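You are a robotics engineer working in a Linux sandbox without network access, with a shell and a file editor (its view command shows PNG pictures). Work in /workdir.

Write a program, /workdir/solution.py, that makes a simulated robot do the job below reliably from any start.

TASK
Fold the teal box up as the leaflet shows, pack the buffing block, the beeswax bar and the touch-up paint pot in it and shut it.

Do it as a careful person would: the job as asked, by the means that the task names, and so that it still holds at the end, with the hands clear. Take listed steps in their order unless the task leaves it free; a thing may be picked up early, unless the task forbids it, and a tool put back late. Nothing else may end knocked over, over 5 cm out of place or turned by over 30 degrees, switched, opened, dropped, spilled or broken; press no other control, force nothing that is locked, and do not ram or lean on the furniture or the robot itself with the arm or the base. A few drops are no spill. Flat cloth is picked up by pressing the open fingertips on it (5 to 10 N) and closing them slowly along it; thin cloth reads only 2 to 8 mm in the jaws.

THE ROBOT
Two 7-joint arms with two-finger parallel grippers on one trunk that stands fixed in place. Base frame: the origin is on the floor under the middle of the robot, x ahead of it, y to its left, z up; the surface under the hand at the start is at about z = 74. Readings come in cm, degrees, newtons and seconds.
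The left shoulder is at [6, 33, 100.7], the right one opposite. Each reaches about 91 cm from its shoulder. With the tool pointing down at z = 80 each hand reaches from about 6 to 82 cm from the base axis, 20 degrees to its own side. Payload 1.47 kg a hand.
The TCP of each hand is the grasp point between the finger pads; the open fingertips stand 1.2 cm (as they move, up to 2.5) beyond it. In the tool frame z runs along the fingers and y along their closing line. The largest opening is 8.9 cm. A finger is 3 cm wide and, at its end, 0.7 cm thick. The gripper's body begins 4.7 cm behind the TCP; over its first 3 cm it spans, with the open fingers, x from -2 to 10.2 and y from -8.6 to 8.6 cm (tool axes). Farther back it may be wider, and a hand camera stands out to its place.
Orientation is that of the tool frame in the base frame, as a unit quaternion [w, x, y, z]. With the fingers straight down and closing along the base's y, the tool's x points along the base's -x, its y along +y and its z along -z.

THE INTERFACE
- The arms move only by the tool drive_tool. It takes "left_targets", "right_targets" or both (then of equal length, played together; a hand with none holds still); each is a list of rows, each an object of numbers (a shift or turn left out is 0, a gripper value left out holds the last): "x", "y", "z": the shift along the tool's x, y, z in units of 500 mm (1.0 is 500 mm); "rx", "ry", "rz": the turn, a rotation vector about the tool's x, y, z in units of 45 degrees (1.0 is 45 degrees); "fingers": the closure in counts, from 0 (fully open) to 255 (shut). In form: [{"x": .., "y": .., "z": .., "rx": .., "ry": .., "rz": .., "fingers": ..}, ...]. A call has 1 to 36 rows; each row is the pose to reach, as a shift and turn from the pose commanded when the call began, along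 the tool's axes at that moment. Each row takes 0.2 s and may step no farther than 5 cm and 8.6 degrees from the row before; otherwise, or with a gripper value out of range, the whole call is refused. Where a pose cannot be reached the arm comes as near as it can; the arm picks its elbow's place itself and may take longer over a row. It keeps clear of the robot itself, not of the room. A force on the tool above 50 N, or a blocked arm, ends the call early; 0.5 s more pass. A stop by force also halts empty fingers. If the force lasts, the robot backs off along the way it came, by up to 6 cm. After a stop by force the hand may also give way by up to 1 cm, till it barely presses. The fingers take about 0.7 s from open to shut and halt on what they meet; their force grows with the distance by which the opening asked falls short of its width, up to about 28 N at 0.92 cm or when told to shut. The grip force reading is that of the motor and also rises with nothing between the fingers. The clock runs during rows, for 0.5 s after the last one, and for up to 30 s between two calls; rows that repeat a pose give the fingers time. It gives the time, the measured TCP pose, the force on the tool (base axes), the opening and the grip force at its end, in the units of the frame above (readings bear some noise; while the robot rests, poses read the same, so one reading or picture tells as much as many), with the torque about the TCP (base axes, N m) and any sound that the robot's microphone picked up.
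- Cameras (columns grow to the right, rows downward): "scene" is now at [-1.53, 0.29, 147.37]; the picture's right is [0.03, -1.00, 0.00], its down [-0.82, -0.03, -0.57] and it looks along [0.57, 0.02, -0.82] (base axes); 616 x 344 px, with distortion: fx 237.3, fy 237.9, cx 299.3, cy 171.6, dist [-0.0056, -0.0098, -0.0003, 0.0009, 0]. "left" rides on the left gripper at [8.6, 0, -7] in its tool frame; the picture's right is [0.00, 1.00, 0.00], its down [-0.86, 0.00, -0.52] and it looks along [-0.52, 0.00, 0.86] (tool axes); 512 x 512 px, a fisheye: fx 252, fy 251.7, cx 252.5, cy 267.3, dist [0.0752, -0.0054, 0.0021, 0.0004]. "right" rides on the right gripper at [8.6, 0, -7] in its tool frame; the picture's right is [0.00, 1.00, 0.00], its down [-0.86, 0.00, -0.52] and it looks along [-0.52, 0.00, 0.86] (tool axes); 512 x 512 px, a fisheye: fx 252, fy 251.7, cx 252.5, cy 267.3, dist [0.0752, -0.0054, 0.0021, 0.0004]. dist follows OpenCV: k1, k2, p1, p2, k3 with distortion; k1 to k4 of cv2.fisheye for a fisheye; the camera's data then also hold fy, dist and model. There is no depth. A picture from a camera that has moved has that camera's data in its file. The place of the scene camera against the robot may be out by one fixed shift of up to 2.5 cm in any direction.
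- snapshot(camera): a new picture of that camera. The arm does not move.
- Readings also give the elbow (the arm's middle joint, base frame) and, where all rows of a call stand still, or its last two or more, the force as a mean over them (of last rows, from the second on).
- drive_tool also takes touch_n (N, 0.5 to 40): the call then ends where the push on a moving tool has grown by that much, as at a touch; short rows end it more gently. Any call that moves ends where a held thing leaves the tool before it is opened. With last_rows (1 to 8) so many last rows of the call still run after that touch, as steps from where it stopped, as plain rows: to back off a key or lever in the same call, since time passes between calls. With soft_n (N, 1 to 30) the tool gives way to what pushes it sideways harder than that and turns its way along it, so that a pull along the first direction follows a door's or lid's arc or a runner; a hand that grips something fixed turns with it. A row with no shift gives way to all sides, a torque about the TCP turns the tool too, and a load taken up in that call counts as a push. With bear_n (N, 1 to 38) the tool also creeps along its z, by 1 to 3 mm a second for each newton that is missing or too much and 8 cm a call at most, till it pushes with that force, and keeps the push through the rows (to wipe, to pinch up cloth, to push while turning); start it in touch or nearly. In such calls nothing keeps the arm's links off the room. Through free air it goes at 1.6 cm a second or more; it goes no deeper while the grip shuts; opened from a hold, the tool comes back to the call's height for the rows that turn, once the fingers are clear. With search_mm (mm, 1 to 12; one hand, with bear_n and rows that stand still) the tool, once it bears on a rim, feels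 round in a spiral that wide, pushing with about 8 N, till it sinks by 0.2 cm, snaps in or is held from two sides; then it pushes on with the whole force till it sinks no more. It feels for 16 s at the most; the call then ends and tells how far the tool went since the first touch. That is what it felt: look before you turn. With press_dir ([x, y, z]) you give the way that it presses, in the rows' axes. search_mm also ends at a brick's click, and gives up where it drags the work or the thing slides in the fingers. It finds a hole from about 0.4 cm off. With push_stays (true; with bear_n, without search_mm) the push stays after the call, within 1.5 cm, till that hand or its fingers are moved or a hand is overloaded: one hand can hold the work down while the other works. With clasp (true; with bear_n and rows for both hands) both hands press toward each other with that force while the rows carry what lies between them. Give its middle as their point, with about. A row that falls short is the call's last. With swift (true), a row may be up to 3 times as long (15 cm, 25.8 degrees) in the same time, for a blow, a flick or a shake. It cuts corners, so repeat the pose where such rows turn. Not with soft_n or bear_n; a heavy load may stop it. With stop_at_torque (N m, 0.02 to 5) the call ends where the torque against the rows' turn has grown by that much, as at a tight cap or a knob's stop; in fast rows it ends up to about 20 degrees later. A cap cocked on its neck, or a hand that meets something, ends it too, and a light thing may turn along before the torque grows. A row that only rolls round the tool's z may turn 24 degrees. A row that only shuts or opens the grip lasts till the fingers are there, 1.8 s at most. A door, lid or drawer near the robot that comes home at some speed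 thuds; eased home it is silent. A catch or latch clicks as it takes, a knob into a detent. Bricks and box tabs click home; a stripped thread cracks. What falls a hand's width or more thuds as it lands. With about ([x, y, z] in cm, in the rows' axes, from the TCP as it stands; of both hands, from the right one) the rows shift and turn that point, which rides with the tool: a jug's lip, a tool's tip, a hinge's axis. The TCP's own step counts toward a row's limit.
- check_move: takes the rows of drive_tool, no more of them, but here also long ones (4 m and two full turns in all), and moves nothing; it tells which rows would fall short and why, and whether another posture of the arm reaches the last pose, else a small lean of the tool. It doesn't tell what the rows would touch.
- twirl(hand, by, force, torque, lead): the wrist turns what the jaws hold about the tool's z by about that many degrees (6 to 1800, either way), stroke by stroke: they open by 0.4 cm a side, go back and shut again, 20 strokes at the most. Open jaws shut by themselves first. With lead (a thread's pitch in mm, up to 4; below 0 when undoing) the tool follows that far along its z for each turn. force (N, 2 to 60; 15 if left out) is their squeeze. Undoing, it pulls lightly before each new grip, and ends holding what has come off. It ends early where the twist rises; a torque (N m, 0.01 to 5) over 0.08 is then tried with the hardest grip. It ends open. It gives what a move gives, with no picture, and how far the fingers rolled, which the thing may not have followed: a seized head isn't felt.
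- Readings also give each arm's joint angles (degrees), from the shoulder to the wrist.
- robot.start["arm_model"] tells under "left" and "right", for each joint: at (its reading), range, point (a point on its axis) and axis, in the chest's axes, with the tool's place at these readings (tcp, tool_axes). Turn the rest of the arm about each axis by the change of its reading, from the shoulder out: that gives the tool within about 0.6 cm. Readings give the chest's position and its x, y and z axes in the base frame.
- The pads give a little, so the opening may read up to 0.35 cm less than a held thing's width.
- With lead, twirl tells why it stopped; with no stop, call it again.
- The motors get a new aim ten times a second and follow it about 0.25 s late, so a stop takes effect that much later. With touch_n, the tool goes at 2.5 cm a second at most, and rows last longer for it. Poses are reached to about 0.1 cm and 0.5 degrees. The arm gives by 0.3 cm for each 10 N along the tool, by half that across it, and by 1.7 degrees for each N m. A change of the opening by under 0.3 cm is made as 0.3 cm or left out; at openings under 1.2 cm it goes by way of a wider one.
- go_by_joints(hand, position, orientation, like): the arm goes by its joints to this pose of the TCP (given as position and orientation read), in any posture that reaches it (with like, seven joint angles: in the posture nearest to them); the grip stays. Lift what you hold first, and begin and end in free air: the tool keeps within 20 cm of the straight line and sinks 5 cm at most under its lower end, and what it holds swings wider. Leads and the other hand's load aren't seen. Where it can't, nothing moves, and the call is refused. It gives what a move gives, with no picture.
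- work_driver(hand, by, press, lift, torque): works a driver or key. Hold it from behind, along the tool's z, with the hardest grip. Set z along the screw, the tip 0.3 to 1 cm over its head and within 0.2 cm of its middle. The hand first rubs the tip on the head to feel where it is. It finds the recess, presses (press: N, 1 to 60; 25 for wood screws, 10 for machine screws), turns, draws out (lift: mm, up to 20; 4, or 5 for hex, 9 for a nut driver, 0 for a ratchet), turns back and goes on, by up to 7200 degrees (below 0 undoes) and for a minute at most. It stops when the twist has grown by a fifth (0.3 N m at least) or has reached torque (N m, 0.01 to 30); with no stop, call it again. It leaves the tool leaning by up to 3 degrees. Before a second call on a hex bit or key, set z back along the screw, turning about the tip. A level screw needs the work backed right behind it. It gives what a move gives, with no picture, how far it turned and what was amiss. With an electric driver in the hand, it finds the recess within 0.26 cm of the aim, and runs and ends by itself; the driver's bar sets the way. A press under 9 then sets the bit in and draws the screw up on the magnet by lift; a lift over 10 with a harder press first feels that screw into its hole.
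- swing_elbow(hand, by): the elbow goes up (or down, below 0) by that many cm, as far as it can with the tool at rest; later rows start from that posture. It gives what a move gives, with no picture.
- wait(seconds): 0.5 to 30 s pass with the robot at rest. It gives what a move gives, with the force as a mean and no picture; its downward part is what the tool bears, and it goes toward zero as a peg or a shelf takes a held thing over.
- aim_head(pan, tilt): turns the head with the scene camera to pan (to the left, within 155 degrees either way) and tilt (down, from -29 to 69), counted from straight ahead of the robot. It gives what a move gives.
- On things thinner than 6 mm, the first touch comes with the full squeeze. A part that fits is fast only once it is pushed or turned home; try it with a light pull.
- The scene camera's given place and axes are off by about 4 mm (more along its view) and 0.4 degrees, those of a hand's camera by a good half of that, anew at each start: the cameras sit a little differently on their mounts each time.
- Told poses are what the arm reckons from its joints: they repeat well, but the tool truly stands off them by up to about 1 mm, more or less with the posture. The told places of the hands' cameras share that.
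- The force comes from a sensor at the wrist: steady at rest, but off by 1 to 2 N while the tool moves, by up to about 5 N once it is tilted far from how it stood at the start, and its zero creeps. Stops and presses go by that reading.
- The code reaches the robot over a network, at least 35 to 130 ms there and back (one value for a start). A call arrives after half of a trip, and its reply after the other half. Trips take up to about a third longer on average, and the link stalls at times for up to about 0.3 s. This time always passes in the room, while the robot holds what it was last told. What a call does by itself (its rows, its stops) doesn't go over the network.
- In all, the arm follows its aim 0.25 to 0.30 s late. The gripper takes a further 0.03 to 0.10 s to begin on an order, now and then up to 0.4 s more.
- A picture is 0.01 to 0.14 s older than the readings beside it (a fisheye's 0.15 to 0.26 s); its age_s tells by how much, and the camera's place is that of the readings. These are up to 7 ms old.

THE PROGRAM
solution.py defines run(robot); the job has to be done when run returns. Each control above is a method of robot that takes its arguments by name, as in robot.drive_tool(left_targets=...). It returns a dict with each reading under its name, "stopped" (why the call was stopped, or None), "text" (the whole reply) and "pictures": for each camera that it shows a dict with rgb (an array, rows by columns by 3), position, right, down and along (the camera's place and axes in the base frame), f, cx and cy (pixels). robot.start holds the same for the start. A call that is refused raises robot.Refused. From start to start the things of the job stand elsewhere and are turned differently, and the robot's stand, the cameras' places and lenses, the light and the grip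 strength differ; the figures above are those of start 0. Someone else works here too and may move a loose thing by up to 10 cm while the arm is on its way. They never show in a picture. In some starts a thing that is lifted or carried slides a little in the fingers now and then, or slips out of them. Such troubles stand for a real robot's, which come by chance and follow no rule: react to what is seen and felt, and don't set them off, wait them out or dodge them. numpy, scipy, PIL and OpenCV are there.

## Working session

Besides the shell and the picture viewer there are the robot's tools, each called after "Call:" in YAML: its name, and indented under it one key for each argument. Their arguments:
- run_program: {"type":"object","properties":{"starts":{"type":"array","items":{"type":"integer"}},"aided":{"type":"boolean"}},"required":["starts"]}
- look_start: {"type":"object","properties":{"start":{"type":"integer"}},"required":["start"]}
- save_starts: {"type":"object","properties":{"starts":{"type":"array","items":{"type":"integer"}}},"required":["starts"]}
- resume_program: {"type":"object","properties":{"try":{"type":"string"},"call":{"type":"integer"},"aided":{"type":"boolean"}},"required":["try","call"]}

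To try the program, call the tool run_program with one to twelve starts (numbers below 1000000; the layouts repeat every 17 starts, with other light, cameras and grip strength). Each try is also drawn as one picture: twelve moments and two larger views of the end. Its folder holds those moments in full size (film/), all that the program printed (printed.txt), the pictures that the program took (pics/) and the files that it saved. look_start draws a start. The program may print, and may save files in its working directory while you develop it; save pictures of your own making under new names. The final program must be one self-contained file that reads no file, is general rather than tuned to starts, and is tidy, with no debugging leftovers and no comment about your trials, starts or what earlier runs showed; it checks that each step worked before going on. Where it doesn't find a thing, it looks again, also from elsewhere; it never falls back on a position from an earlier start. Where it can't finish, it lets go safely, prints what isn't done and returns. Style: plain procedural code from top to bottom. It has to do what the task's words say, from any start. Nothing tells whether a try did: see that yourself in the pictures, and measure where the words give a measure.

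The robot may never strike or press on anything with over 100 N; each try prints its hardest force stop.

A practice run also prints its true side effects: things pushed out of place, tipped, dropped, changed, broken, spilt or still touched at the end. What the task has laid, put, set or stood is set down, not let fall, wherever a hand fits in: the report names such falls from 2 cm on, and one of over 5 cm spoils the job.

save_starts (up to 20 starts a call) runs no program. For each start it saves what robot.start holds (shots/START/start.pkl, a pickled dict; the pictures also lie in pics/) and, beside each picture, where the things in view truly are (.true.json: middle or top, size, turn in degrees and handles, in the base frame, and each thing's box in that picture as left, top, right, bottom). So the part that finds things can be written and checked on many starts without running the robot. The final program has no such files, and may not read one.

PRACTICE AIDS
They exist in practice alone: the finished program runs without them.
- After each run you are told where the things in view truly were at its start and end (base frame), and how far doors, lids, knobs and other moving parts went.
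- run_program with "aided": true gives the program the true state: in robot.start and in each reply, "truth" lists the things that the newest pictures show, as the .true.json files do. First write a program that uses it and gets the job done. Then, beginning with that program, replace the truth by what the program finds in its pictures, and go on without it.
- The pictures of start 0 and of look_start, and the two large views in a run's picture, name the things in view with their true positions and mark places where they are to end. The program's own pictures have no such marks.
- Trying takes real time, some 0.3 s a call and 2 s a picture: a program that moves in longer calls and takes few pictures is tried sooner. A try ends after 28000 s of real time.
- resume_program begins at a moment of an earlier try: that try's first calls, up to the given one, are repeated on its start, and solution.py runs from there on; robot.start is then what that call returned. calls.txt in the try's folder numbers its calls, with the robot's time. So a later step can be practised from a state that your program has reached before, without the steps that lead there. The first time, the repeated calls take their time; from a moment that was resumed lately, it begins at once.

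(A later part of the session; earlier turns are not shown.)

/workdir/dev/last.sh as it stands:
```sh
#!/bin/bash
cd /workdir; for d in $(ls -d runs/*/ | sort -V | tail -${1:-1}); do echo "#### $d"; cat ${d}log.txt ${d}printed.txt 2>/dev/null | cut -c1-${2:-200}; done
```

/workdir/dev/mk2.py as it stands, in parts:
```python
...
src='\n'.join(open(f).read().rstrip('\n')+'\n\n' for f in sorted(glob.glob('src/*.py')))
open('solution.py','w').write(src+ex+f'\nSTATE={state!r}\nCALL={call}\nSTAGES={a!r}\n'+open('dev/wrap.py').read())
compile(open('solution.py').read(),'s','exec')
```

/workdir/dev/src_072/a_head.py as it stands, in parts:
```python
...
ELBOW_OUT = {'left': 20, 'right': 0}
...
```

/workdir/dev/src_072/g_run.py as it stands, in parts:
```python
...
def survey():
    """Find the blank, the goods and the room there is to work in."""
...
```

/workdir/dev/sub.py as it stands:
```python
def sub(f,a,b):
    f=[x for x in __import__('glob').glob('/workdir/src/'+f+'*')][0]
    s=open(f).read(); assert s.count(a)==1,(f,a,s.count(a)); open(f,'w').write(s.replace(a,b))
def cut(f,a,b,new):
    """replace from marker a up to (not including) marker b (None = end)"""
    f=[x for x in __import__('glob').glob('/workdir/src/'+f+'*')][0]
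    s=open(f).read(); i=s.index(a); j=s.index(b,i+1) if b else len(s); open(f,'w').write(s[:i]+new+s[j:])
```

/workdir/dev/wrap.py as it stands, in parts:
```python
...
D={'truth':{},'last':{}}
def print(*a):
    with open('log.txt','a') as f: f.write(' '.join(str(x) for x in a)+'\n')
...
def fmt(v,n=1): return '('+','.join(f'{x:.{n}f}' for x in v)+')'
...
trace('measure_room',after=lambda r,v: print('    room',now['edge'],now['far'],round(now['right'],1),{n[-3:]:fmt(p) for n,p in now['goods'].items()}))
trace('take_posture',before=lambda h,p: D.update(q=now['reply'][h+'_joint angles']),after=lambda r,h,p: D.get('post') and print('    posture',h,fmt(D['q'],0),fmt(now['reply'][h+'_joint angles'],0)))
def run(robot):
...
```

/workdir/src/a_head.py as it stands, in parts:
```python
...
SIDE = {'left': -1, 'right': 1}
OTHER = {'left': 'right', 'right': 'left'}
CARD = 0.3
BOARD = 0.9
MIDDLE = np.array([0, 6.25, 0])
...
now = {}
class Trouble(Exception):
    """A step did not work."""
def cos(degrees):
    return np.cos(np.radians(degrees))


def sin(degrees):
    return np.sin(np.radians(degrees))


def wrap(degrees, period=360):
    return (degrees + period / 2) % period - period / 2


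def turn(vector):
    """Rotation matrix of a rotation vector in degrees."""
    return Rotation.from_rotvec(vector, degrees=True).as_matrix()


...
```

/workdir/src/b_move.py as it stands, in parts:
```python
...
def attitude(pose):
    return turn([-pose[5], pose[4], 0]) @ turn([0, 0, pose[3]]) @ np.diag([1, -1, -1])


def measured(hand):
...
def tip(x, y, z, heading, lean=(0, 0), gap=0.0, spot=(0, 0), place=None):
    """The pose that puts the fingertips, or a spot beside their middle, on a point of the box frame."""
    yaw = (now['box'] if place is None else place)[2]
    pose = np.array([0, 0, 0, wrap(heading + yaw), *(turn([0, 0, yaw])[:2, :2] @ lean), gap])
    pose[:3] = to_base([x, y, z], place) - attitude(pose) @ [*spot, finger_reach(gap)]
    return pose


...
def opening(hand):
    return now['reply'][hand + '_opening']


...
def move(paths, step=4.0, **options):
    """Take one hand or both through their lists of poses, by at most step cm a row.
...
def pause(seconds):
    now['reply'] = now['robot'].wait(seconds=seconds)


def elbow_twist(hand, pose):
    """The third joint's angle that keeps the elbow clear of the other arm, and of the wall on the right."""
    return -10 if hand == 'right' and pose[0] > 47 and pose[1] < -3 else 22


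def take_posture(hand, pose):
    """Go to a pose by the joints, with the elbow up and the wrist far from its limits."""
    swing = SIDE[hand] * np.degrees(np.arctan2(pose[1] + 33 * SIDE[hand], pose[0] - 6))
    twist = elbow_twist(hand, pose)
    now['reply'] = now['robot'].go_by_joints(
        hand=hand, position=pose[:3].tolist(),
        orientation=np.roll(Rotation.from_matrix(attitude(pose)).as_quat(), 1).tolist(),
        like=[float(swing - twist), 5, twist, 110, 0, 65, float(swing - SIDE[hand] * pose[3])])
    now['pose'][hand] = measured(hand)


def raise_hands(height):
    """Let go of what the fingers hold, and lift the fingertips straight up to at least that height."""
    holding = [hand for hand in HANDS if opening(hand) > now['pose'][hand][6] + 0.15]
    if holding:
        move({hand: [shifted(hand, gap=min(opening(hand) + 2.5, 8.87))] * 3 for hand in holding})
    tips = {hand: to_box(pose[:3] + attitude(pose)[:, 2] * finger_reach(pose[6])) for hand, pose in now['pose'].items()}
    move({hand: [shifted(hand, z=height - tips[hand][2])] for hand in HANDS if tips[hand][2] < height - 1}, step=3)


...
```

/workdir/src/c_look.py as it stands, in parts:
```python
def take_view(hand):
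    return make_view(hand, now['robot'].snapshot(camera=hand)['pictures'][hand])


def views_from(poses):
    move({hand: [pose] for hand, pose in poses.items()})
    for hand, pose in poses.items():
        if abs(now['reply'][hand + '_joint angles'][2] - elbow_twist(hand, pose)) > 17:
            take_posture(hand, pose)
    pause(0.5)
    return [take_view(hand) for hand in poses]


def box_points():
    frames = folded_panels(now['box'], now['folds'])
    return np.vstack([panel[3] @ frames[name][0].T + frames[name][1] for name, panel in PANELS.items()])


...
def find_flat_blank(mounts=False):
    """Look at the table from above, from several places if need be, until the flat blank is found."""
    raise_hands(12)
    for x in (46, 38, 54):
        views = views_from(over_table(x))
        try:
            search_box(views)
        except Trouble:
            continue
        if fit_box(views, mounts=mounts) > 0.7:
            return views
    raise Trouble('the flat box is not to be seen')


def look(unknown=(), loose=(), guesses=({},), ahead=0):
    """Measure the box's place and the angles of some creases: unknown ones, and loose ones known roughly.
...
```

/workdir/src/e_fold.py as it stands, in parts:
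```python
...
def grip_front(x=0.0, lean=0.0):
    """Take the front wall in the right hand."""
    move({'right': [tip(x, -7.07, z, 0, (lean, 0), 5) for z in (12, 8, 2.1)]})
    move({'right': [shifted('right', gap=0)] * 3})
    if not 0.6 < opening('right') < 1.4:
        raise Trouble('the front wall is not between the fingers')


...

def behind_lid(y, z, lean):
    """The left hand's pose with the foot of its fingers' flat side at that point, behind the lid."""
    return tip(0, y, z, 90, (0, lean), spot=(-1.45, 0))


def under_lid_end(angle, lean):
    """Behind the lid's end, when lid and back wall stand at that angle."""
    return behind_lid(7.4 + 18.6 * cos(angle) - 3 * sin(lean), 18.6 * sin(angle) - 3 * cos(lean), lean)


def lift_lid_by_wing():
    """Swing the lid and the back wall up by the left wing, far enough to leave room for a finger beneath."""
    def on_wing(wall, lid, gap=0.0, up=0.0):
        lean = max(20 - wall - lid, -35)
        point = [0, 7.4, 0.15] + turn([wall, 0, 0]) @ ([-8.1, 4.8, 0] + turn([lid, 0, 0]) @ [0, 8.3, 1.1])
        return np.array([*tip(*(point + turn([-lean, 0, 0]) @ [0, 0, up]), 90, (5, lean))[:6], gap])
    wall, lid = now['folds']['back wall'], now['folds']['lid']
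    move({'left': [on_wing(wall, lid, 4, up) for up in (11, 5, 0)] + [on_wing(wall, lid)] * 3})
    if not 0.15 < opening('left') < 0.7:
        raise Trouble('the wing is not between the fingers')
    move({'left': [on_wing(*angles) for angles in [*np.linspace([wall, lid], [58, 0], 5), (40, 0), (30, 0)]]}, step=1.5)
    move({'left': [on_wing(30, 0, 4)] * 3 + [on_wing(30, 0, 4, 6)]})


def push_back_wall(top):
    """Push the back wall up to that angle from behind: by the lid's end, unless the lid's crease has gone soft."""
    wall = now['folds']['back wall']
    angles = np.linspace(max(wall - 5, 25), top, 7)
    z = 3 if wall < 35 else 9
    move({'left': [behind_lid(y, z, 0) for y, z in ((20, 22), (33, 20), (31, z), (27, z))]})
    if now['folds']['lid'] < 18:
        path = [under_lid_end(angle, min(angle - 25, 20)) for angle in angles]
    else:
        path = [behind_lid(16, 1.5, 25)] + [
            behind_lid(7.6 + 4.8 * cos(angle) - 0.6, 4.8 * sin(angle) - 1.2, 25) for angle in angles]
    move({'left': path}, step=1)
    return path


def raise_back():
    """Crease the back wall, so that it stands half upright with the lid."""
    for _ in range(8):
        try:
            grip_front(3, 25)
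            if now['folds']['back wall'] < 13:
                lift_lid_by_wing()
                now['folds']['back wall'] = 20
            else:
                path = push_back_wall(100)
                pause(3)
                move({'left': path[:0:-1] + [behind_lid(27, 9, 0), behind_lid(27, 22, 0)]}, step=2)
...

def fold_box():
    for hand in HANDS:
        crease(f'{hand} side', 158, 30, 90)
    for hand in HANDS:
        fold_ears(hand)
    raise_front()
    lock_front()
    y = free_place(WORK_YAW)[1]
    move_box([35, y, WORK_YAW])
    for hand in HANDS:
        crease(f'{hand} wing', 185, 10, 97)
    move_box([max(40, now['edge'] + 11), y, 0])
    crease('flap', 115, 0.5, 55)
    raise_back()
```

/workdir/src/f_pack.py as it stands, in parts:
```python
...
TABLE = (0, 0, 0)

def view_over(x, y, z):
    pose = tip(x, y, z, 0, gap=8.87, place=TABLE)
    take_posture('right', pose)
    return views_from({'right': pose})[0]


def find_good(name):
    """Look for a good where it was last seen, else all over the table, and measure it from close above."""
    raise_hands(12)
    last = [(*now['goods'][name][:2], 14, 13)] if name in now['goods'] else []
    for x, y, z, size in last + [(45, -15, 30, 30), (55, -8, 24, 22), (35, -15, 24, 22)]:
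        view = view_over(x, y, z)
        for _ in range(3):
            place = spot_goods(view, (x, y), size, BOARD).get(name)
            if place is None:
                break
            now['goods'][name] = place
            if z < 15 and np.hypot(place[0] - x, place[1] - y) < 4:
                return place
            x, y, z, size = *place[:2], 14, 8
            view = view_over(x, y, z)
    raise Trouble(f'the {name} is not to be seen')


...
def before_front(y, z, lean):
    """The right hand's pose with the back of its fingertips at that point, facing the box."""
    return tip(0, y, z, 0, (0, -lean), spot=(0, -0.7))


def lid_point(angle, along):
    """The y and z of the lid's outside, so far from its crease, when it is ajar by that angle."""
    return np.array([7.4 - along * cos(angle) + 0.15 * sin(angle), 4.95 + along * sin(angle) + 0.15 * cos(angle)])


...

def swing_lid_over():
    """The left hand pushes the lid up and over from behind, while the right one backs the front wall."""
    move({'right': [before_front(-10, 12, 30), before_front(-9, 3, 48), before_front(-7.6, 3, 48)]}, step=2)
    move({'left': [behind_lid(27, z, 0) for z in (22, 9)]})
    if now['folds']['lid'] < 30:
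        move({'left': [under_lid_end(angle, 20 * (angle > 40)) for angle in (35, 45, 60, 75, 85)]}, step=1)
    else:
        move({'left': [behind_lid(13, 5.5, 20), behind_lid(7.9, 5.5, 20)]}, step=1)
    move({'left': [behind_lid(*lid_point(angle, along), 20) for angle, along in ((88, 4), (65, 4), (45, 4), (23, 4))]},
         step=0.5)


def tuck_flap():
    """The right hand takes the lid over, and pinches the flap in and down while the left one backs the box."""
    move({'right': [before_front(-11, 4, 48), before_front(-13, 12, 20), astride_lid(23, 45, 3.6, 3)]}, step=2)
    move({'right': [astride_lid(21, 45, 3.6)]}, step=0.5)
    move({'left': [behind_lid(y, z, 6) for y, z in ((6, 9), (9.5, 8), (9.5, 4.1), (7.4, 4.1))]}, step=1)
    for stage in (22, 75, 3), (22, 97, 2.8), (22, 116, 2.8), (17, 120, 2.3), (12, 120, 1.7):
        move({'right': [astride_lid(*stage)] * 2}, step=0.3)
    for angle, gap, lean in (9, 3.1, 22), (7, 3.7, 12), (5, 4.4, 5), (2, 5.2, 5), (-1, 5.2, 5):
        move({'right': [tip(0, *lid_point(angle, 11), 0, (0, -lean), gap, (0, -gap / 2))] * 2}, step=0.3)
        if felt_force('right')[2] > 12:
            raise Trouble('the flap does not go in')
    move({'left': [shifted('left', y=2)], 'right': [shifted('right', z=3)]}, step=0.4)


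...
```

Call:
resume_program:
  try: "runs/072_start7"
  call: 269
  aided: true

```text
start 7: the program ran to its end; ended at 664 s after 15 calls; force stops 1, the hardest at 61 N; side effects: care box front is still touched; care box inner is still touched; care box flap is still touched; picture: runs/075_start7/film.png
truly, at the start (base frame, cm): teal box middle [46.7, 4.6, 74.1], turned 87.0 degrees; buffing block middle [31.2, -17.7, 75.9], turned -140.0 degrees; teal box inside top [46.5, 4.6, 74.3], turned 87.0 degrees; beeswax bar middle [36.8, -23.4, 75.9], turned -129.0 degrees; touch-up paint pot middle [42.4, -29.1, 76.1], turned -135.0 degrees; teal box back wall middle [36.8, 5.2, 74.1], turned to -0.0 degrees (shut 90.0, open 0.0); teal box left back ear middle [36.2, -5.8, 74.1], turned to 0.0 degrees (shut 90.0, open 0.0); teal box lid middle [27.6, 5.7, 74.1], turned to -0.0 degrees (shut 90.0, open 0.0); teal box left front ear middle [56.0, -7.0, 74.1], turned to -0.0 degrees (shut 90.0, open 0.0); teal box left side middle [46.0, -6.4, 74.1], turned to 0.0 degrees (shut 90.0, open 0.0); teal box right back ear middle [37.6, 16.2, 74.1], turned to 0.0 degrees (shut 90.0, open 0.0); teal box left lid wing middle [26.7, -4.2, 74.1], turned to 0.0 degrees (shut 90.0, open 0.0); teal box right side middle [47.3, 15.7, 74.1], turned to 0.0 degrees (shut 90.0, open 0.0); teal box right lid wing middle [27.9, 15.8, 74.1], turned to 0.0 degrees (shut 90.0, open 0.0); teal box front wall middle [56.5, 4.0, 74.1], turned to -0.0 degrees (shut 90.0, open 0.0); small goods board middle [36.8, -23.4, 74.4], turned -135.0 degrees
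truly, at the end (base frame, cm): teal box middle [40.6, 14.5, 74.2], turned 0.0 degrees; buffing block middle [31.2, -17.7, 75.9], turned -140.0 degrees; teal box inside top [40.6, 14.7, 74.3], turned 0.0 degrees; beeswax bar middle [36.8, -23.4, 75.9], turned -129.0 degrees; touch-up paint pot middle [42.4, -29.1, 76.1], turned -135.0 degrees; teal box right front ear middle [46.3, 7.5, 76.6], turned to 90.0 degrees (shut 90.0, open 0.0); teal box wall top middle [40.6, 7.5, 79.0], turned to 84.6 degrees (shut 90.0, open 0.0); teal box inner wall middle [40.6, 7.8, 76.7], turned to 95.9 degrees (shut 90.0, open 0.0); teal box front wall middle [40.6, 7.1, 76.6], turned to 90.5 degrees (shut 90.0, open 0.0); teal box lid middle [40.5, 31.9, 79.0], turned to 37.5 degrees (shut 90.0, open 0.0); teal box lid flap middle [40.5, 36.4, 85.3], turned to 71.3 degrees (shut 90.0, open 0.0); teal box right side middle [49.2, 14.5, 76.6], turned to 90.5 degrees (shut 90.0, open 0.0); teal box right lid wing middle [48.3, 31.0, 80.5], turned to 102.9 degrees (shut 90.0, open 0.0); teal box left lid wing middle [32.4, 30.9, 80.5], turned to 94.1 degrees (shut 90.0, open 0.0); teal box back wall middle [40.5, 24.3, 74.3], turned to 3.5 degrees (shut 90.0, open 0.0); teal box right back ear middle [46.5, 21.6, 76.5], turned to 90.8 degrees (shut 90.0, open 0.0)
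truly, parts that move: teal box back wall turns from 90 (shut) to 0 (open) degrees: -0 at the start, -0 to 28.1 on the way, 3.5 at the end; teal box left back ear turns from 90 (shut) to 0 (open) degrees: 0 at the start, 0 to 90.9 on the way, 90.8 at the end; teal box lid turns from 90 (shut) to 0 (open) degrees: -0 at the start, -0.9 to 37.6 on the way, 37.5 at the end; teal box left front ear turns from 90 (shut) to 0 (open) degrees: -0 at the start, -0 to -0 on the way, -0 at the end; teal box left side turns from 90 (shut) to 0 (open) degrees: 0 at the start, 0 to 90.8 on the way, 90.8 at the end; teal box right back ear turns from 90 (shut) to 0 (open) degrees: 0 at the start, 0 to 91.1 on the way, 90.8 at the end; teal box left lid wing turns from 90 (shut) to 0 (open) degrees: 0 at the start, 0 to 103.1 on the way, 94.1 at the end; teal box right side turns from 90 (shut) to 0 (open) degrees: 0 at the start, 0 to 90.5 on the way, 90.5 at the end
```

```bash
cd /workdir; dev/last.sh 1
```

```text
#### runs/075_start7/
280 look 0.83 BW~14/14 LID~1/-1 FL~60/61 LS=91 RS=90 LB=91 RB=91 FW=89 WT=84 IW=95 BW=14 LW=94 RW=103 FL=61
== 280 grip_fr (40,16,0)
281 grip_front r:(3.0,-7.0,2.1)F(1,-0,0)o=5.03
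282 grip_front r:(2.9,-7.1,1.9)F(1,0,0)o=0.97
283 push_back_ l:(-0.1,28.5,3.1)F(-0,-1,-0)
   ! 284 stopped in row 14 (left hand): the force on the tool passed its limit at 61 N ;  (-1,4,2) (0,-3,2)
FAILED 284 Trouble('a hand met something') ['push_back_wall', 'g', 'move']
[[-60.2, 5.8, 41.6, 146.9, 33.6, 42.7, 44.4], [26.7, 47.6, 19.2, 80.7, 1.7, 73.2, 41.7]]
```

```bash
cd /workdir; python3 - <<'E'
exec(open('dev/sub.py').read())
cut('e_','def under_lid_end','def fold_box','''def lift_lid_by_wing():
    """Swing the lid and the back wall up by the left wing, far enough to leave room for a finger beneath."""
    def on_wing(wall, lid=0, gap=0.0, up=0.0):
        lean = max(20 - wall - lid, -35)
        point = [0, 7.4, 0.15] + turn([wall, 0, 0]) @ ([-8.1, 4.8, 0] + turn([lid, 0, 0]) @ [0, 8.3, 1.3])
        return np.array([*tip(*(point + turn([-lean, 0, 0]) @ [0, 0, up]), 90, (5, lean))[:6], gap])
    start = now['folds']['back wall'], now['folds']['lid']
    move({'left': [on_wing(*start, 4, up) for up in (11, 5, 0)] + [on_wing(*start)] * 3})
    if not 0.15 < opening('left') < 0.7:
        raise Trouble('the wing is not between the fingers')
    move({'left': [on_wing(*angles) for angles in np.linspace(start, [78, 0], 7)]}, step=1.5)
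    pause(3)
    move({'left': [on_wing(angle) for angle in (65, 50, 35)]}, step=1.5)
    move({'left': [on_wing(35, 0, 4)] * 3 + [on_wing(35, 0, 4, 6)]})


def push_back_wall(top):
    """Push the back wall up to that angle from behind, and give the path taken. The push is on the lid's end
    and then, if the lid's crease has gone soft, on the wall's own edge."""
    def at_lid_end(angle, away=0.0):
        lean = np.interp(angle, (45, 75), (30, 20))
        depth = min(5.5, (18.6 * sin(angle) - 2) / cos(lean))
        return behind_lid(7.4 + 18.6 * cos(angle) - depth * sin(lean) + away, 18.6 * sin(angle) - depth * cos(lean), lean)
    wall, lid = now['folds']['back wall'], now['folds']['lid']
    start = min(wall + 0.75 * lid, 70)
    path = [behind_lid(20, 22, 0), behind_lid(33, 20, 10), at_lid_end(start, 7)]
    move({'left': path})
    push = [at_lid_end(angle) for angle in np.linspace(start, top if lid < 18 else 70, 7)]
    if lid >= 18:
        push += [behind_lid(7.3 + 4.8 * cos(angle), 4.8 * sin(angle) - 1, 20) for angle in np.linspace(max(wall, 30), top, 6)]
    move({'left': push}, step=1)
    return path[1:] + push


def raise_back():
    """Crease the back wall, so that it stands half upright with the lid."""
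    for _ in range(8):
        try:
            grip_front(3, 25)
            if now['folds']['back wall'] < 15:
                lift_lid_by_wing()
                now['folds']['back wall'] = 24
            else:
                path = push_back_wall(100)
                pause(3)
                move({'left': path[::-1]}, step=2)
                now['folds']['back wall'] = 42
        except Trouble as trouble:
            print('raising the back wall:', trouble)
        look(['back wall', 'lid'], ['flap'])
        if now['folds']['back wall'] > 34:
            return
    raise Trouble('the back wall does not stay up')


''')
cut('f_',"    move({'left': [behind_lid(27, z, 0) for z in (22, 9)]})","    move({'left': [behind_lid(*lid_point","    push_back_wall(85)\n")
E
python3 dev/mk2.py 072_start7@269 +12:13 "+shut_box()"
```

```text
runs/072_start7 269
```

Call:
resume_program:
  try: "runs/072_start7"
  call: 269
  aided: true

```text
start 7: the program ran to its end; ended at 742 s after 49 calls; force stops 0; side effects: none; picture: runs/076_start7/film.png
truly, at the start (base frame, cm): teal box middle [46.7, 4.6, 74.1], turned 87.0 degrees; buffing block middle [31.2, -17.7, 75.9], turned -140.0 degrees; teal box inside top [46.5, 4.6, 74.3], turned 87.0 degrees; beeswax bar middle [36.8, -23.4, 75.9], turned -129.0 degrees; touch-up paint pot middle [42.4, -29.1, 76.1], turned -135.0 degrees; teal box back wall middle [36.8, 5.2, 74.1], turned to -0.0 degrees (shut 90.0, open 0.0); teal box left back ear middle [36.2, -5.8, 74.1], turned to 0.0 degrees (shut 90.0, open 0.0); teal box lid middle [27.6, 5.7, 74.1], turned to -0.0 degrees (shut 90.0, open 0.0); teal box left front ear middle [56.0, -7.0, 74.1], turned to -0.0 degrees (shut 90.0, open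 0.0); teal box left side middle [46.0, -6.4, 74.1], turned to 0.0 degrees (shut 90.0, open 0.0); teal box right back ear middle [37.6, 16.2, 74.1], turned to 0.0 degrees (shut 90.0, open 0.0); teal box left lid wing middle [26.7, -4.2, 74.1], turned to 0.0 degrees (shut 90.0, open 0.0); teal box right side middle [47.3, 15.7, 74.1], turned to 0.0 degrees (shut 90.0, open 0.0); teal box right lid wing middle [27.9, 15.8, 74.1], turned to 0.0 degrees (shut 90.0, open 0.0); teal box front wall middle [56.5, 4.0, 74.1], turned to -0.0 degrees (shut 90.0, open 0.0); small goods board middle [36.8, -23.4, 74.4], turned -135.0 degrees
truly, at the end (base frame, cm): buffing block middle [31.2, -17.7, 75.9], turned -140.0 degrees; beeswax bar middle [36.8, -23.4, 75.9], turned -129.0 degrees; touch-up paint pot middle [42.4, -29.1, 76.1], turned -135.0 degrees; teal box wall top middle [39.9, 8.1, 79.0], turned to 84.8 degrees (shut 90.0, open 0.0); teal box lid middle [39.8, 15.9, 78.8], turned to 93.3 degrees (shut 90.0, open 0.0); teal box lid flap middle [39.9, 8.9, 76.8], turned to 86.4 degrees (shut 90.0, open 0.0); teal box inner wall middle [39.9, 8.4, 76.6], turned to 94.3 degrees (shut 90.0, open 0.0); teal box front wall middle [39.9, 7.7, 76.6], turned to 89.4 degrees (shut 90.0, open 0.0); teal box left side middle [31.2, 15.0, 76.6], turned to 90.8 degrees (shut 90.0, open 0.0); teal box right side middle [48.4, 15.3, 76.6], turned to 90.5 degrees (shut 90.0, open 0.0); teal box back wall middle [39.7, 22.7, 76.6], turned to 87.5 degrees (shut 90.0, open 0.0); small goods board middle [36.8, -23.4, 74.4], turned -135.0 degrees
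truly, parts that move: teal box back wall turns from 90 (shut) to 0 (open) degrees: -0 at the start, -0 to 90.6 on the way, 87.5 at the end; teal box left back ear turns from 90 (shut) to 0 (open) degrees: 0 at the start, 0 to 90.9 on the way, 89.5 at the end; teal box lid turns from 90 (shut) to 0 (open) degrees: -0 at the start, -19.1 to 93.3 on the way, 93.3 at the end; teal box left front ear turns from 90 (shut) to 0 (open) degrees: -0 at the start, -0 to -0 on the way, -0 at the end; teal box left side turns from 90 (shut) to 0 (open) degrees: 0 at the start, 0 to 90.8 on the way, 90.8 at the end; teal box right back ear turns from 90 (shut) to 0 (open) degrees: 0 at the start, 0 to 91.1 on the way, 89.4 at the end; teal box left lid wing turns from 90 (shut) to 0 (open) degrees: 0 at the start, 0 to 103.1 on the way, 94.3 at the end; teal box right side turns from 90 (shut) to 0 (open) degrees: 0 at the start, 0 to 90.5 on the way, 90.5 at the end
```

```bash
cd /workdir; dev/last.sh 1
```

```text
#### runs/076_start7/
270 grip_front LS=91 RS=90 LB=91 RB=91 FW=89 WT=84 IW=95 LW=103 RW=103 FL=61 r:(2.9,-7.1,2.1)F(0,0,0)o=4.99
271 grip_front r:(2.9,-7.1,1.9)F(0,0,0)o=0.97
272 lift_lid_b LW=95 l:(-8.1,20.5,1.5)F(0,0,-1)o=0.31
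273 lift_lid_b BW=84 LID=-17 LW=93 off=(-0.1,-0.4,0.3),0.3,t1 l:(-8.2,9.3,13.3)F(-1,6,0)o=0.39
275 lift_lid_b BW=24 LID=20 off=(-0.1,0.3,0.2),-0.7,t0 l:(-7.9,17.2,8.8)F(2,-3,2)o=0.35
276 lift_lid_b BW=32 LID=5 l:(-8.1,15.9,14.6)F(0,-0,-1)o=4.02
282 look 0.91 BW~30/32 LID~7/5 FL~64/61
283 grip_front r:(3.0,-7.1,2.1)F(0,0,0)o=5.03
284 grip_front r:(2.8,-7.1,1.9)F(0,0,0)o=0.97
285 push_back_ l:(0.0,28.1,5.3)F(0,-0,-1)
286 push_back_ BW=91 LID=31 l:(0.0,3.7,12.7)F(-0,1,-1)
288 raise_back BW=45 LID=13 l:(-0.0,34.5,19.9)F(0,-0,-1)
294 look 0.96 BW~44/45 LID~14/13 FL~62/61
== 294 raise_b (40,16,1)
295 swing_lid_ r:(-0.0,-8.1,2.5)F(1,-0,0)
296 push_back_ l:(-0.1,24.0,9.7)F(0,-0,-1)
297 push_back_ BW=78 LID=18 off=(0.1,-0.2,0.3),-0.5,t1 l:(0.1,8.5,12.9)F(0,0,-1)
298 swing_lid_ BW=91 LID=61 off=(0.1,-0.3,0.1),-0.5,t0 l:(0.1,5.1,6.3)F(1,1,2)
299 tuck_flap  off=(0.0,-0.4,0.1),-0.5,t0 r:(-0.0,-5.7,12.3)F(1,-0,0)o=6.04
300 tuck_flap  LID=67 off=(0.0,-0.3,0.1),-0.5,t0 r:(0.0,-5.9,9.0)F(1,0,1)o=6.04
301 tuck_flap  off=(0.0,-0.5,0.1),-0.5,t0 l:(0.0,8.9,4.0)F(0,-1,-1)
302 tuck_flap  FL=70 r:(-0.0,-5.1,8.6)F(0,-1,1)o=4.76
303 tuck_flap  FL=95 r:(-0.0,-4.6,8.5)F(1,-2,2)o=3.63
304 tuck_flap  LID=69 FL=112 off=(-0.1,-0.2,0.1),0.5,t0 r:(0.0,-4.1,8.5)F(0,-3,2)o=3.08
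305 tuck_flap  BW=88 LID=73 off=(0.0,-0.2,0.1),0.5,t0 r:(0.1,-4.4,7.8)F(0,-4,3)o=2.85
   ! 306 stopped in row 3 (right hand): the held thing left the tool;  (0,1,-1) (1,-1,2)
307 move       LID=80 FL=110 off=(-0.1,-0.2,0.1),0.5,t0 l:(0.0,9.0,4.0)F(1,4,-1) r:(0.0,-4.7,6.9)F(0,-4,2)o=2.69
307 tuck_flap  off=(-0.1,-0.2,0.1),0.5,t0 r:(0.0,-4.7,6.9)F(0,-4,2)o=2.69
308 tuck_flap  LID=83 FL=102 off=(-0.1,-0.3,0.1),0.5,t0 r:(0.1,-4.9,6.2)F(1,-2,1)o=3.0
309 tuck_flap  LID=86 FL=91 off=(-0.1,-0.7,0.1),0.5,t0 r:(-0.0,-5.4,6.0)F(0,-0,0)o=3.67
310 tuck_flap  off=(-0.1,-1.0,0.1),0.5,t0 r:(0.0,-5.7,5.8)F(1,-0,1)o=4.37
311 tuck_flap  LID=90 FL=89 off=(0.0,-1.3,0.1),0.5,t0 r:(0.0,-6.2,5.2)F(1,-1,1)o=5.15
312 tuck_flap  LID=93 FL=86 off=(0.0,-1.1,0.1),0.5,t0 r:(0.0,-6.1,4.7)F(1,0,1)o=5.15
313 tuck_flap  off=(0.0,-1.1,0.1),0.5,t0 l:(-0.0,10.9,3.9)F(0,-1,-1) r:(0.0,-6.2,7.6)F(0,-0,0)o=5.15
318 look 0.98 BW~86/88 LID~90/93 FL~90/86
== 318 shut_bo (40,15,1)
```

```bash
cd /workdir; python3 - <<'E'
exec(open('dev/sub.py').read())
cut('e_','def lift_lid_by_wing','def fold_box','''def lift_lid_by_wing():
    """Swing the lid and the back wall up by the left wing."""
    def on_wing(wall, lid=0, gap=0.0, up=0.0):
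        lean = max(30 - wall - lid, -35)
        point = [0, 7.4, 0.15] + turn([wall, 0, 0]) @ ([-8.1, 4.8, 0] + turn([lid, 0, 0]) @ [0, 8.3, 1.3])
        return np.array([*tip(*(point + turn([-lean, 0, 0]) @ [0, 0, up]), 90, (5, lean))[:6], gap])
    start = now['folds']['back wall'], now['folds']['lid']
    move({'left': [on_wing(*start, 4, up) for up in (12, 5, 0)] + [on_wing(*start)] * 3})
    if not 0.15 < opening('left') < 0.7:
        raise Trouble('the wing is not between the fingers')
    move({'left': [on_wing(*angles) for angles in np.linspace(start, [78, 0], 7)]}, step=1.5)
    pause(3)
    move({'left': [on_wing(angle) for angle in (65, 52, 40)]}, step=1.5)
    move({'left': [on_wing(40, 0, 4)] * 3 + [on_wing(40, 0, 4, 6)]})


def raise_back():
    """Crease the back wall, so that it stays up with the lid far enough for a finger to get beneath."""
    for _ in range(5):
        try:
            grip_front(3, 25)
            lift_lid_by_wing()
            now['folds']['back wall'] = 32
        except Trouble as trouble:
            print('raising the back wall:', trouble)
        look(['back wall', 'lid'], ['flap'])
        if now['folds']['back wall'] > 22:
            return
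    raise Trouble('the back wall does not stay up')


''')
cut('e_','def behind_lid','def lift_lid_by_wing','')
cut('f_',"def swing_lid_over","def tuck_flap",'''def swing_lid_over():
    """The left hand pushes the lid up and over from behind, while the right one backs the front wall.
    If the lid's crease has gone soft, the back wall is pushed up by its own edge."""
    def at_lid_end(angle, away=0.0):
        lean = np.interp(angle, (45, 75), (30, 20))
        y, z = 18.6 * np.array([cos(angle), sin(angle)]) - 5 * np.array([sin(lean), cos(lean)])
        return behind_lid(7.4 + y + away, max(z, 2), lean)
    wall, lid = now['folds']['back wall'], now['folds']['lid']
    start = min(wall + 0.75 * lid, 70)
    move({'right': [before_front(-10, 12, 30), before_front(-9, 3, 48), before_front(-7.6, 3, 48)]}, step=2)
    move({'left': [behind_lid(20, 22, 0), behind_lid(33, 20, 10), at_lid_end(start, 7)]})
    move({'left': [at_lid_end(angle) for angle in np.linspace(start, 87 if lid < 22 else 70, 7)]}, step=1)
    if lid >= 22:
        angles = np.linspace(max(wall, 30), 88, 6)
        move({'left': [behind_lid(7.3 + 4.8 * cos(angle), 4.8 * sin(angle) - 1, 20) for angle in angles]}, step=1)
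    move({'left': [behind_lid(*lid_point(angle, 4), 20) for angle in (88, 65, 45, 23)]}, step=0.5)


''')
sub('f_',"def lid_point",'''def behind_lid(y, z, lean):
    """The left hand's pose with the foot of its fingers' flat side at that point, behind the lid."""
    return tip(0, y, z, 90, (0, lean), spot=(-1.45, 0))


def lid_point''')
E
python3 dev/mk2.py 072_start7@269 +12:13 "D['post']=1" 13:14 +14:
```

```text
runs/072_start7 269
```

Call:
resume_program:
  try: "runs/072_start7"
  call: 269
  aided: true

```text
start 7: the program ran to its end; ended at 819 s after 103 calls; force stops 0; side effects: none; picture: runs/077_start7/film.png
truly, at the start (base frame, cm): teal box middle [46.7, 4.6, 74.1], turned 87.0 degrees; buffing block middle [31.2, -17.7, 75.9], turned -140.0 degrees; teal box inside top [46.5, 4.6, 74.3], turned 87.0 degrees; beeswax bar middle [36.8, -23.4, 75.9], turned -129.0 degrees; touch-up paint pot middle [42.4, -29.1, 76.1], turned -135.0 degrees; teal box back wall middle [36.8, 5.2, 74.1], turned to -0.0 degrees (shut 90.0, open 0.0); teal box left back ear middle [36.2, -5.8, 74.1], turned to 0.0 degrees (shut 90.0, open 0.0); teal box lid middle [27.6, 5.7, 74.1], turned to -0.0 degrees (shut 90.0, open 0.0); teal box left front ear middle [56.0, -7.0, 74.1], turned to -0.0 degrees (shut 90.0, open 0.0); teal box left side middle [46.0, -6.4, 74.1], turned to 0.0 degrees (shut 90.0, open 0.0); teal box right back ear middle [37.6, 16.2, 74.1], turned to 0.0 degrees (shut 90.0, open 0.0); teal box left lid wing middle [26.7, -4.2, 74.1], turned to 0.0 degrees (shut 90.0, open 0.0); teal box right side middle [47.3, 15.7, 74.1], turned to 0.0 degrees (shut 90.0, open 0.0); teal box right lid wing middle [27.9, 15.8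, 74.1], turned to 0.0 degrees (shut 90.0, open 0.0); teal box front wall middle [56.5, 4.0, 74.1], turned to -0.0 degrees (shut 90.0, open 0.0); small goods board middle [36.8, -23.4, 74.4], turned -135.0 degrees
truly, at the end (base frame, cm): teal box wall top middle [39.8, 8.6, 79.0], turned to 84.4 degrees (shut 90.0, open 0.0); teal box lid middle [39.8, 16.4, 78.8], turned to 93.8 degrees (shut 90.0, open 0.0); teal box lid flap middle [39.8, 9.4, 76.7], turned to 85.9 degrees (shut 90.0, open 0.0); teal box inner wall middle [39.8, 9.0, 76.7], turned to 94.7 degrees (shut 90.0, open 0.0); teal box front wall middle [39.8, 8.3, 76.6], turned to 89.4 degrees (shut 90.0, open 0.0); teal box left side middle [31.2, 15.6, 76.6], turned to 90.8 degrees (shut 90.0, open 0.0); teal box right side middle [48.4, 15.7, 76.6], turned to 90.5 degrees (shut 90.0, open 0.0); teal box back wall middle [39.7, 23.2, 76.6], turned to 87.5 degrees (shut 90.0, open 0.0); small goods board middle [36.8, -23.4, 74.4], turned -135.0 degrees
truly, parts that move: teal box back wall turns from 90 (shut) to 0 (open) degrees: -0 at the start, -0 to 90.6 on the way, 87.5 at the end; teal box left back ear turns from 90 (shut) to 0 (open) degrees: 0 at the start, 0 to 90.9 on the way, 89.6 at the end; teal box lid turns from 90 (shut) to 0 (open) degrees: -0 at the start, -21.6 to 93.8 on the way, 93.8 at the end; teal box left front ear turns from 90 (shut) to 0 (open) degrees: -0 at the start, -0 to -0 on the way, -0 at the end; teal box left side turns from 90 (shut) to 0 (open) degrees: 0 at the start, 0 to 90.8 on the way, 90.8 at the end; teal box right back ear turns from 90 (shut) to 0 (open) degrees: 0 at the start, 0 to 91.1 on the way, 89.5 at the end; teal box left lid wing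 turns from 90 (shut) to 0 (open) degrees: 0 at the start, 0 to 103.1 on the way, 94.3 at the end; teal box right side turns from 90 (shut) to 0 (open) degrees: 0 at the start, 0 to 90.5 on the way, 90.5 at the end
```

```bash
cd /workdir; dev/last.sh 1 | grep -v tuck_flap
```

```text
#### runs/077_start7/
270 grip_front LS=91 RS=90 LB=91 RB=91 FW=89 WT=84 IW=95 LW=103 RW=103 FL=61 r:(2.9,-7.1,2.1)F(0,0,0)o=4.99
271 grip_front r:(2.9,-7.1,1.9)F(0,0,0)o=0.97
272 lift_lid_b LW=95 l:(-8.1,20.5,1.6)F(0,1,-1)o=0.31
273 lift_lid_b BW=87 LID=-20 off=(-0.1,-0.3,0.2),0.3,t1 l:(-8.2,9.3,13.3)F(-2,6,3)o=0.39
275 lift_lid_b BW=40 LID=0 l:(-8.0,16.7,9.7)F(1,1,1)o=0.35
276 lift_lid_b LID=-5 l:(-8.0,15.6,15.6)F(0,-0,-1)o=4.02
282 look 0.88 BW~42/38 LID~-11/-5 FL~61/61
== 282 raise_b (40,16,0)
== 282 D['post (40,16,0)
    posture right (37,8,12,114,9,50,133) (-13,-40,44,156,31,59,6)
    posture right (-13,-40,44,156,31,59,7) (-13,-40,44,156,31,60,6)
287 find buffing block (31.2,-17.6,39.5) true (31.2,-17.7,75.9,-140.0,0.0)
    posture right (10,8,40,115,3,50,138) (40,7,9,114,9,51,133)
304 look 0.90 
   packed ock(-3,2,-1) true ock(-3,2,1) pot(2,-45,2) bar(-3,-40,2)
    posture right (40,7,9,114,9,51,133) (7,-14,-1,145,0,49,6)
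    posture right (7,-14,-0,145,-0,49,7) (7,-14,-0,145,-0,49,7)
309 find touch-up paint pot (42.4,-29.1,0.0) true (42.4,-29.1,76.1,-135.0,0.0)
325 look 0.94 
   packed pot(4,2,-0) ock(-3,2,-1) true ock(-3,2,1) pot(4,2,1) bar(-3,-40,2)
    posture right (43,7,5,114,10,50,133) (-32,-34,48,151,30,57,-6)
    posture right (-32,-34,48,151,30,57,-7) (-32,-34,48,151,30,57,-7)
330 find beeswax bar (36.9,-23.4,50.5) true (36.8,-23.4,75.9,-129.0,0.0)
    posture right (11,9,39,114,3,50,137) (39,7,10,114,9,51,133)
347 look 0.89 
   packed bar(1,-3,-1) pot(4,2,-0) ock(-3,2,-1) true ock(-3,2,1) pot(4,2,2) bar(1,-3,1)
== 347 pack_go (40,16,0)
348 swing_lid_ r:(-0.0,-8.0,2.4)F(0,-0,0)
349 swing_lid_ l:(-0.1,28.5,5.5)F(0,-1,-0)
350 swing_lid_ BW=90 LID=3 l:(-0.0,8.1,13.3)F(1,0,-0)
351 swing_lid_ LID=61 off=(0.0,-0.3,0.1),-0.2,t0 l:(0.1,5.2,6.3)F(1,2,2)
   ! 359 stopped in row 3 (right hand): the held thing left the tool;  (0,1,-0) (0,-2,2)
360 move       LID=81 off=(0.0,-0.3,0.1),-0.2,t0 l:(-0.0,9.0,4.0)F(1,4,-0) r:(0.0,-4.6,6.9)F(0,-5,3)o=2.69
    posture right (45,7,3,114,10,50,132) (45,7,3,114,10,50,132)
372 look 0.98 BW~86/88 LID~92/94 FL~88/86
== 372 shut_bo (40,16,0)
```

```bash
cd /workdir; python3 - <<'E'
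exec(open('dev/sub.py').read())
sub('a_',"CARD = 0.3\n","ELBOW_OUT = {'left': 20, 'right': 5}\nCARD = 0.3\n")
cut('b_','def elbow_twist','def raise_hands','''def take_posture(hand, pose, twist):
    """Go to a pose by the joints, with the elbow up, the third joint near twist and the wrist far from its limits."""
    swing = SIDE[hand] * np.degrees(np.arctan2(pose[1] + 33 * SIDE[hand], pose[0] - 6))
    beyond = np.hypot(pose[1] + 33 * SIDE[hand], pose[0] - 6) - 45
    like = [swing - twist, 1.8 * beyond, twist, 120 - 2 * beyond, 0, 60, swing - SIDE[hand] * pose[3]]
    now['reply'] = now['robot'].go_by_joints(
        hand=hand, position=pose[:3].tolist(), like=list(map(float, like)),
        orientation=np.roll(Rotation.from_matrix(attitude(pose)).as_quat(), 1).tolist())
    now['pose'][hand] = measured(hand)


''')
cut('c_look','def views_from','def box_points','''def views_from(poses):
    """Take a picture from each pose. An elbow that has drifted is put back, so that the arms do not meet."""
    move({hand: [pose] for hand, pose in poses.items()})
    for hand, pose in poses.items():
        if abs(now['reply'][hand + '_joint angles'][2] - ELBOW_OUT[hand]) > 20:
            take_posture(hand, pose, ELBOW_OUT[hand])
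    pause(0.5)
    return [take_view(hand) for hand in poses]


''')
sub('c_look',"for x in (46, 38, 54):","for x in (46, 56, 50):")
cut('f_','def view_over','def find_good','''def view_over(x, y, z):
    """A picture of that spot from the right hand, with the elbow turned away from the wall beside the table."""
    pose = tip(x + 4, y, z, 0, gap=8.87, place=TABLE)
    take_posture('right', pose, np.interp(x, (33, 47), (35, -15)))
    move({'right': [pose] * 4})
    return take_view('right')


''')
sub('g_',"take_posture(hand, pose)","take_posture(hand, pose, ELBOW_OUT[hand])")
w=open('dev/wrap.py').read()
w=w.replace("before=lambda h,p:","before=lambda h,p,t:").replace("after=lambda r,h,p: D.get('post') and print('    posture',h,fmt(D['q'],0),fmt(now['reply'][h+'_joint angles'],0))","after=lambda r,h,p,t: D.get('post') and h=='right' and print(f'    posture {D[\"q\"][2]:.0f}>{t:.0f}',fmt(now['reply'][h+'_joint angles'][:3],0))")
open('dev/wrap.py','w').write(w)
E
cat > dev/brief.py <<'E'
#!/usr/bin/env python3
"""brief logs of the last N runs: only what is unusual"""
import sys,glob,re
n=int(sys.argv[1]); ds=sorted(glob.glob('/workdir/runs/*/'),key=lambda d:[int(x) for x in re.findall(r'\d+',d)])
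ds=[d for d in ds if glob.glob(d+'log.txt')][-n:]
for d in ds:
    print('####',d[14:-1]); L=open(d+'log.txt').read().split('\n'); blk=[]; marks=[]
    for l in L:
        if l.startswith('=='):
            st=l.split()[2]; marks.append(l.split()[1])
            looks=[x for x in blk if ' look ' in x or ' found ' in x]
            usual={'survey(':1,'lay_bla':5,'lock_fr':2,'pack_go':3,'move_bo':2}.get(st,1)
            odd=len(looks)>usual or any(float(re.search(r'(look|found) ([\d.]+)',x)[2])<0.85 for x in looks) or any(('!' in x and 'click' not in x and 'left the tool' not in x) or re.match(r'[a-zA-Z]',x) for x in blk)
            odd|=any(abs(int(a)-int(b))>9 for x in looks for a,b in re.findall(r'~(-?\d+)/(-?\d+)',x))
            if odd: print('\n'.join(x[:190] for x in blk)); print(l)
            else:
                for x in blk:
                    if 'posture' in x or 'room' in x or (st=='shut_bo' and ' look ' in x): print(x[:110])
                if 'elbow' in l: print(l)
            blk=[]
        elif l: blk.append(l)
    print('\n'.join(x[:300] for x in blk[-25:])) if blk else 0
    print('marks',' '.join(f'{i+1}@{m}' for i,m in enumerate(marks)))
E
chmod +x dev/brief.py
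python3 dev/mk2.py "D['post']=1" 0:
```

```text
(no output)
```

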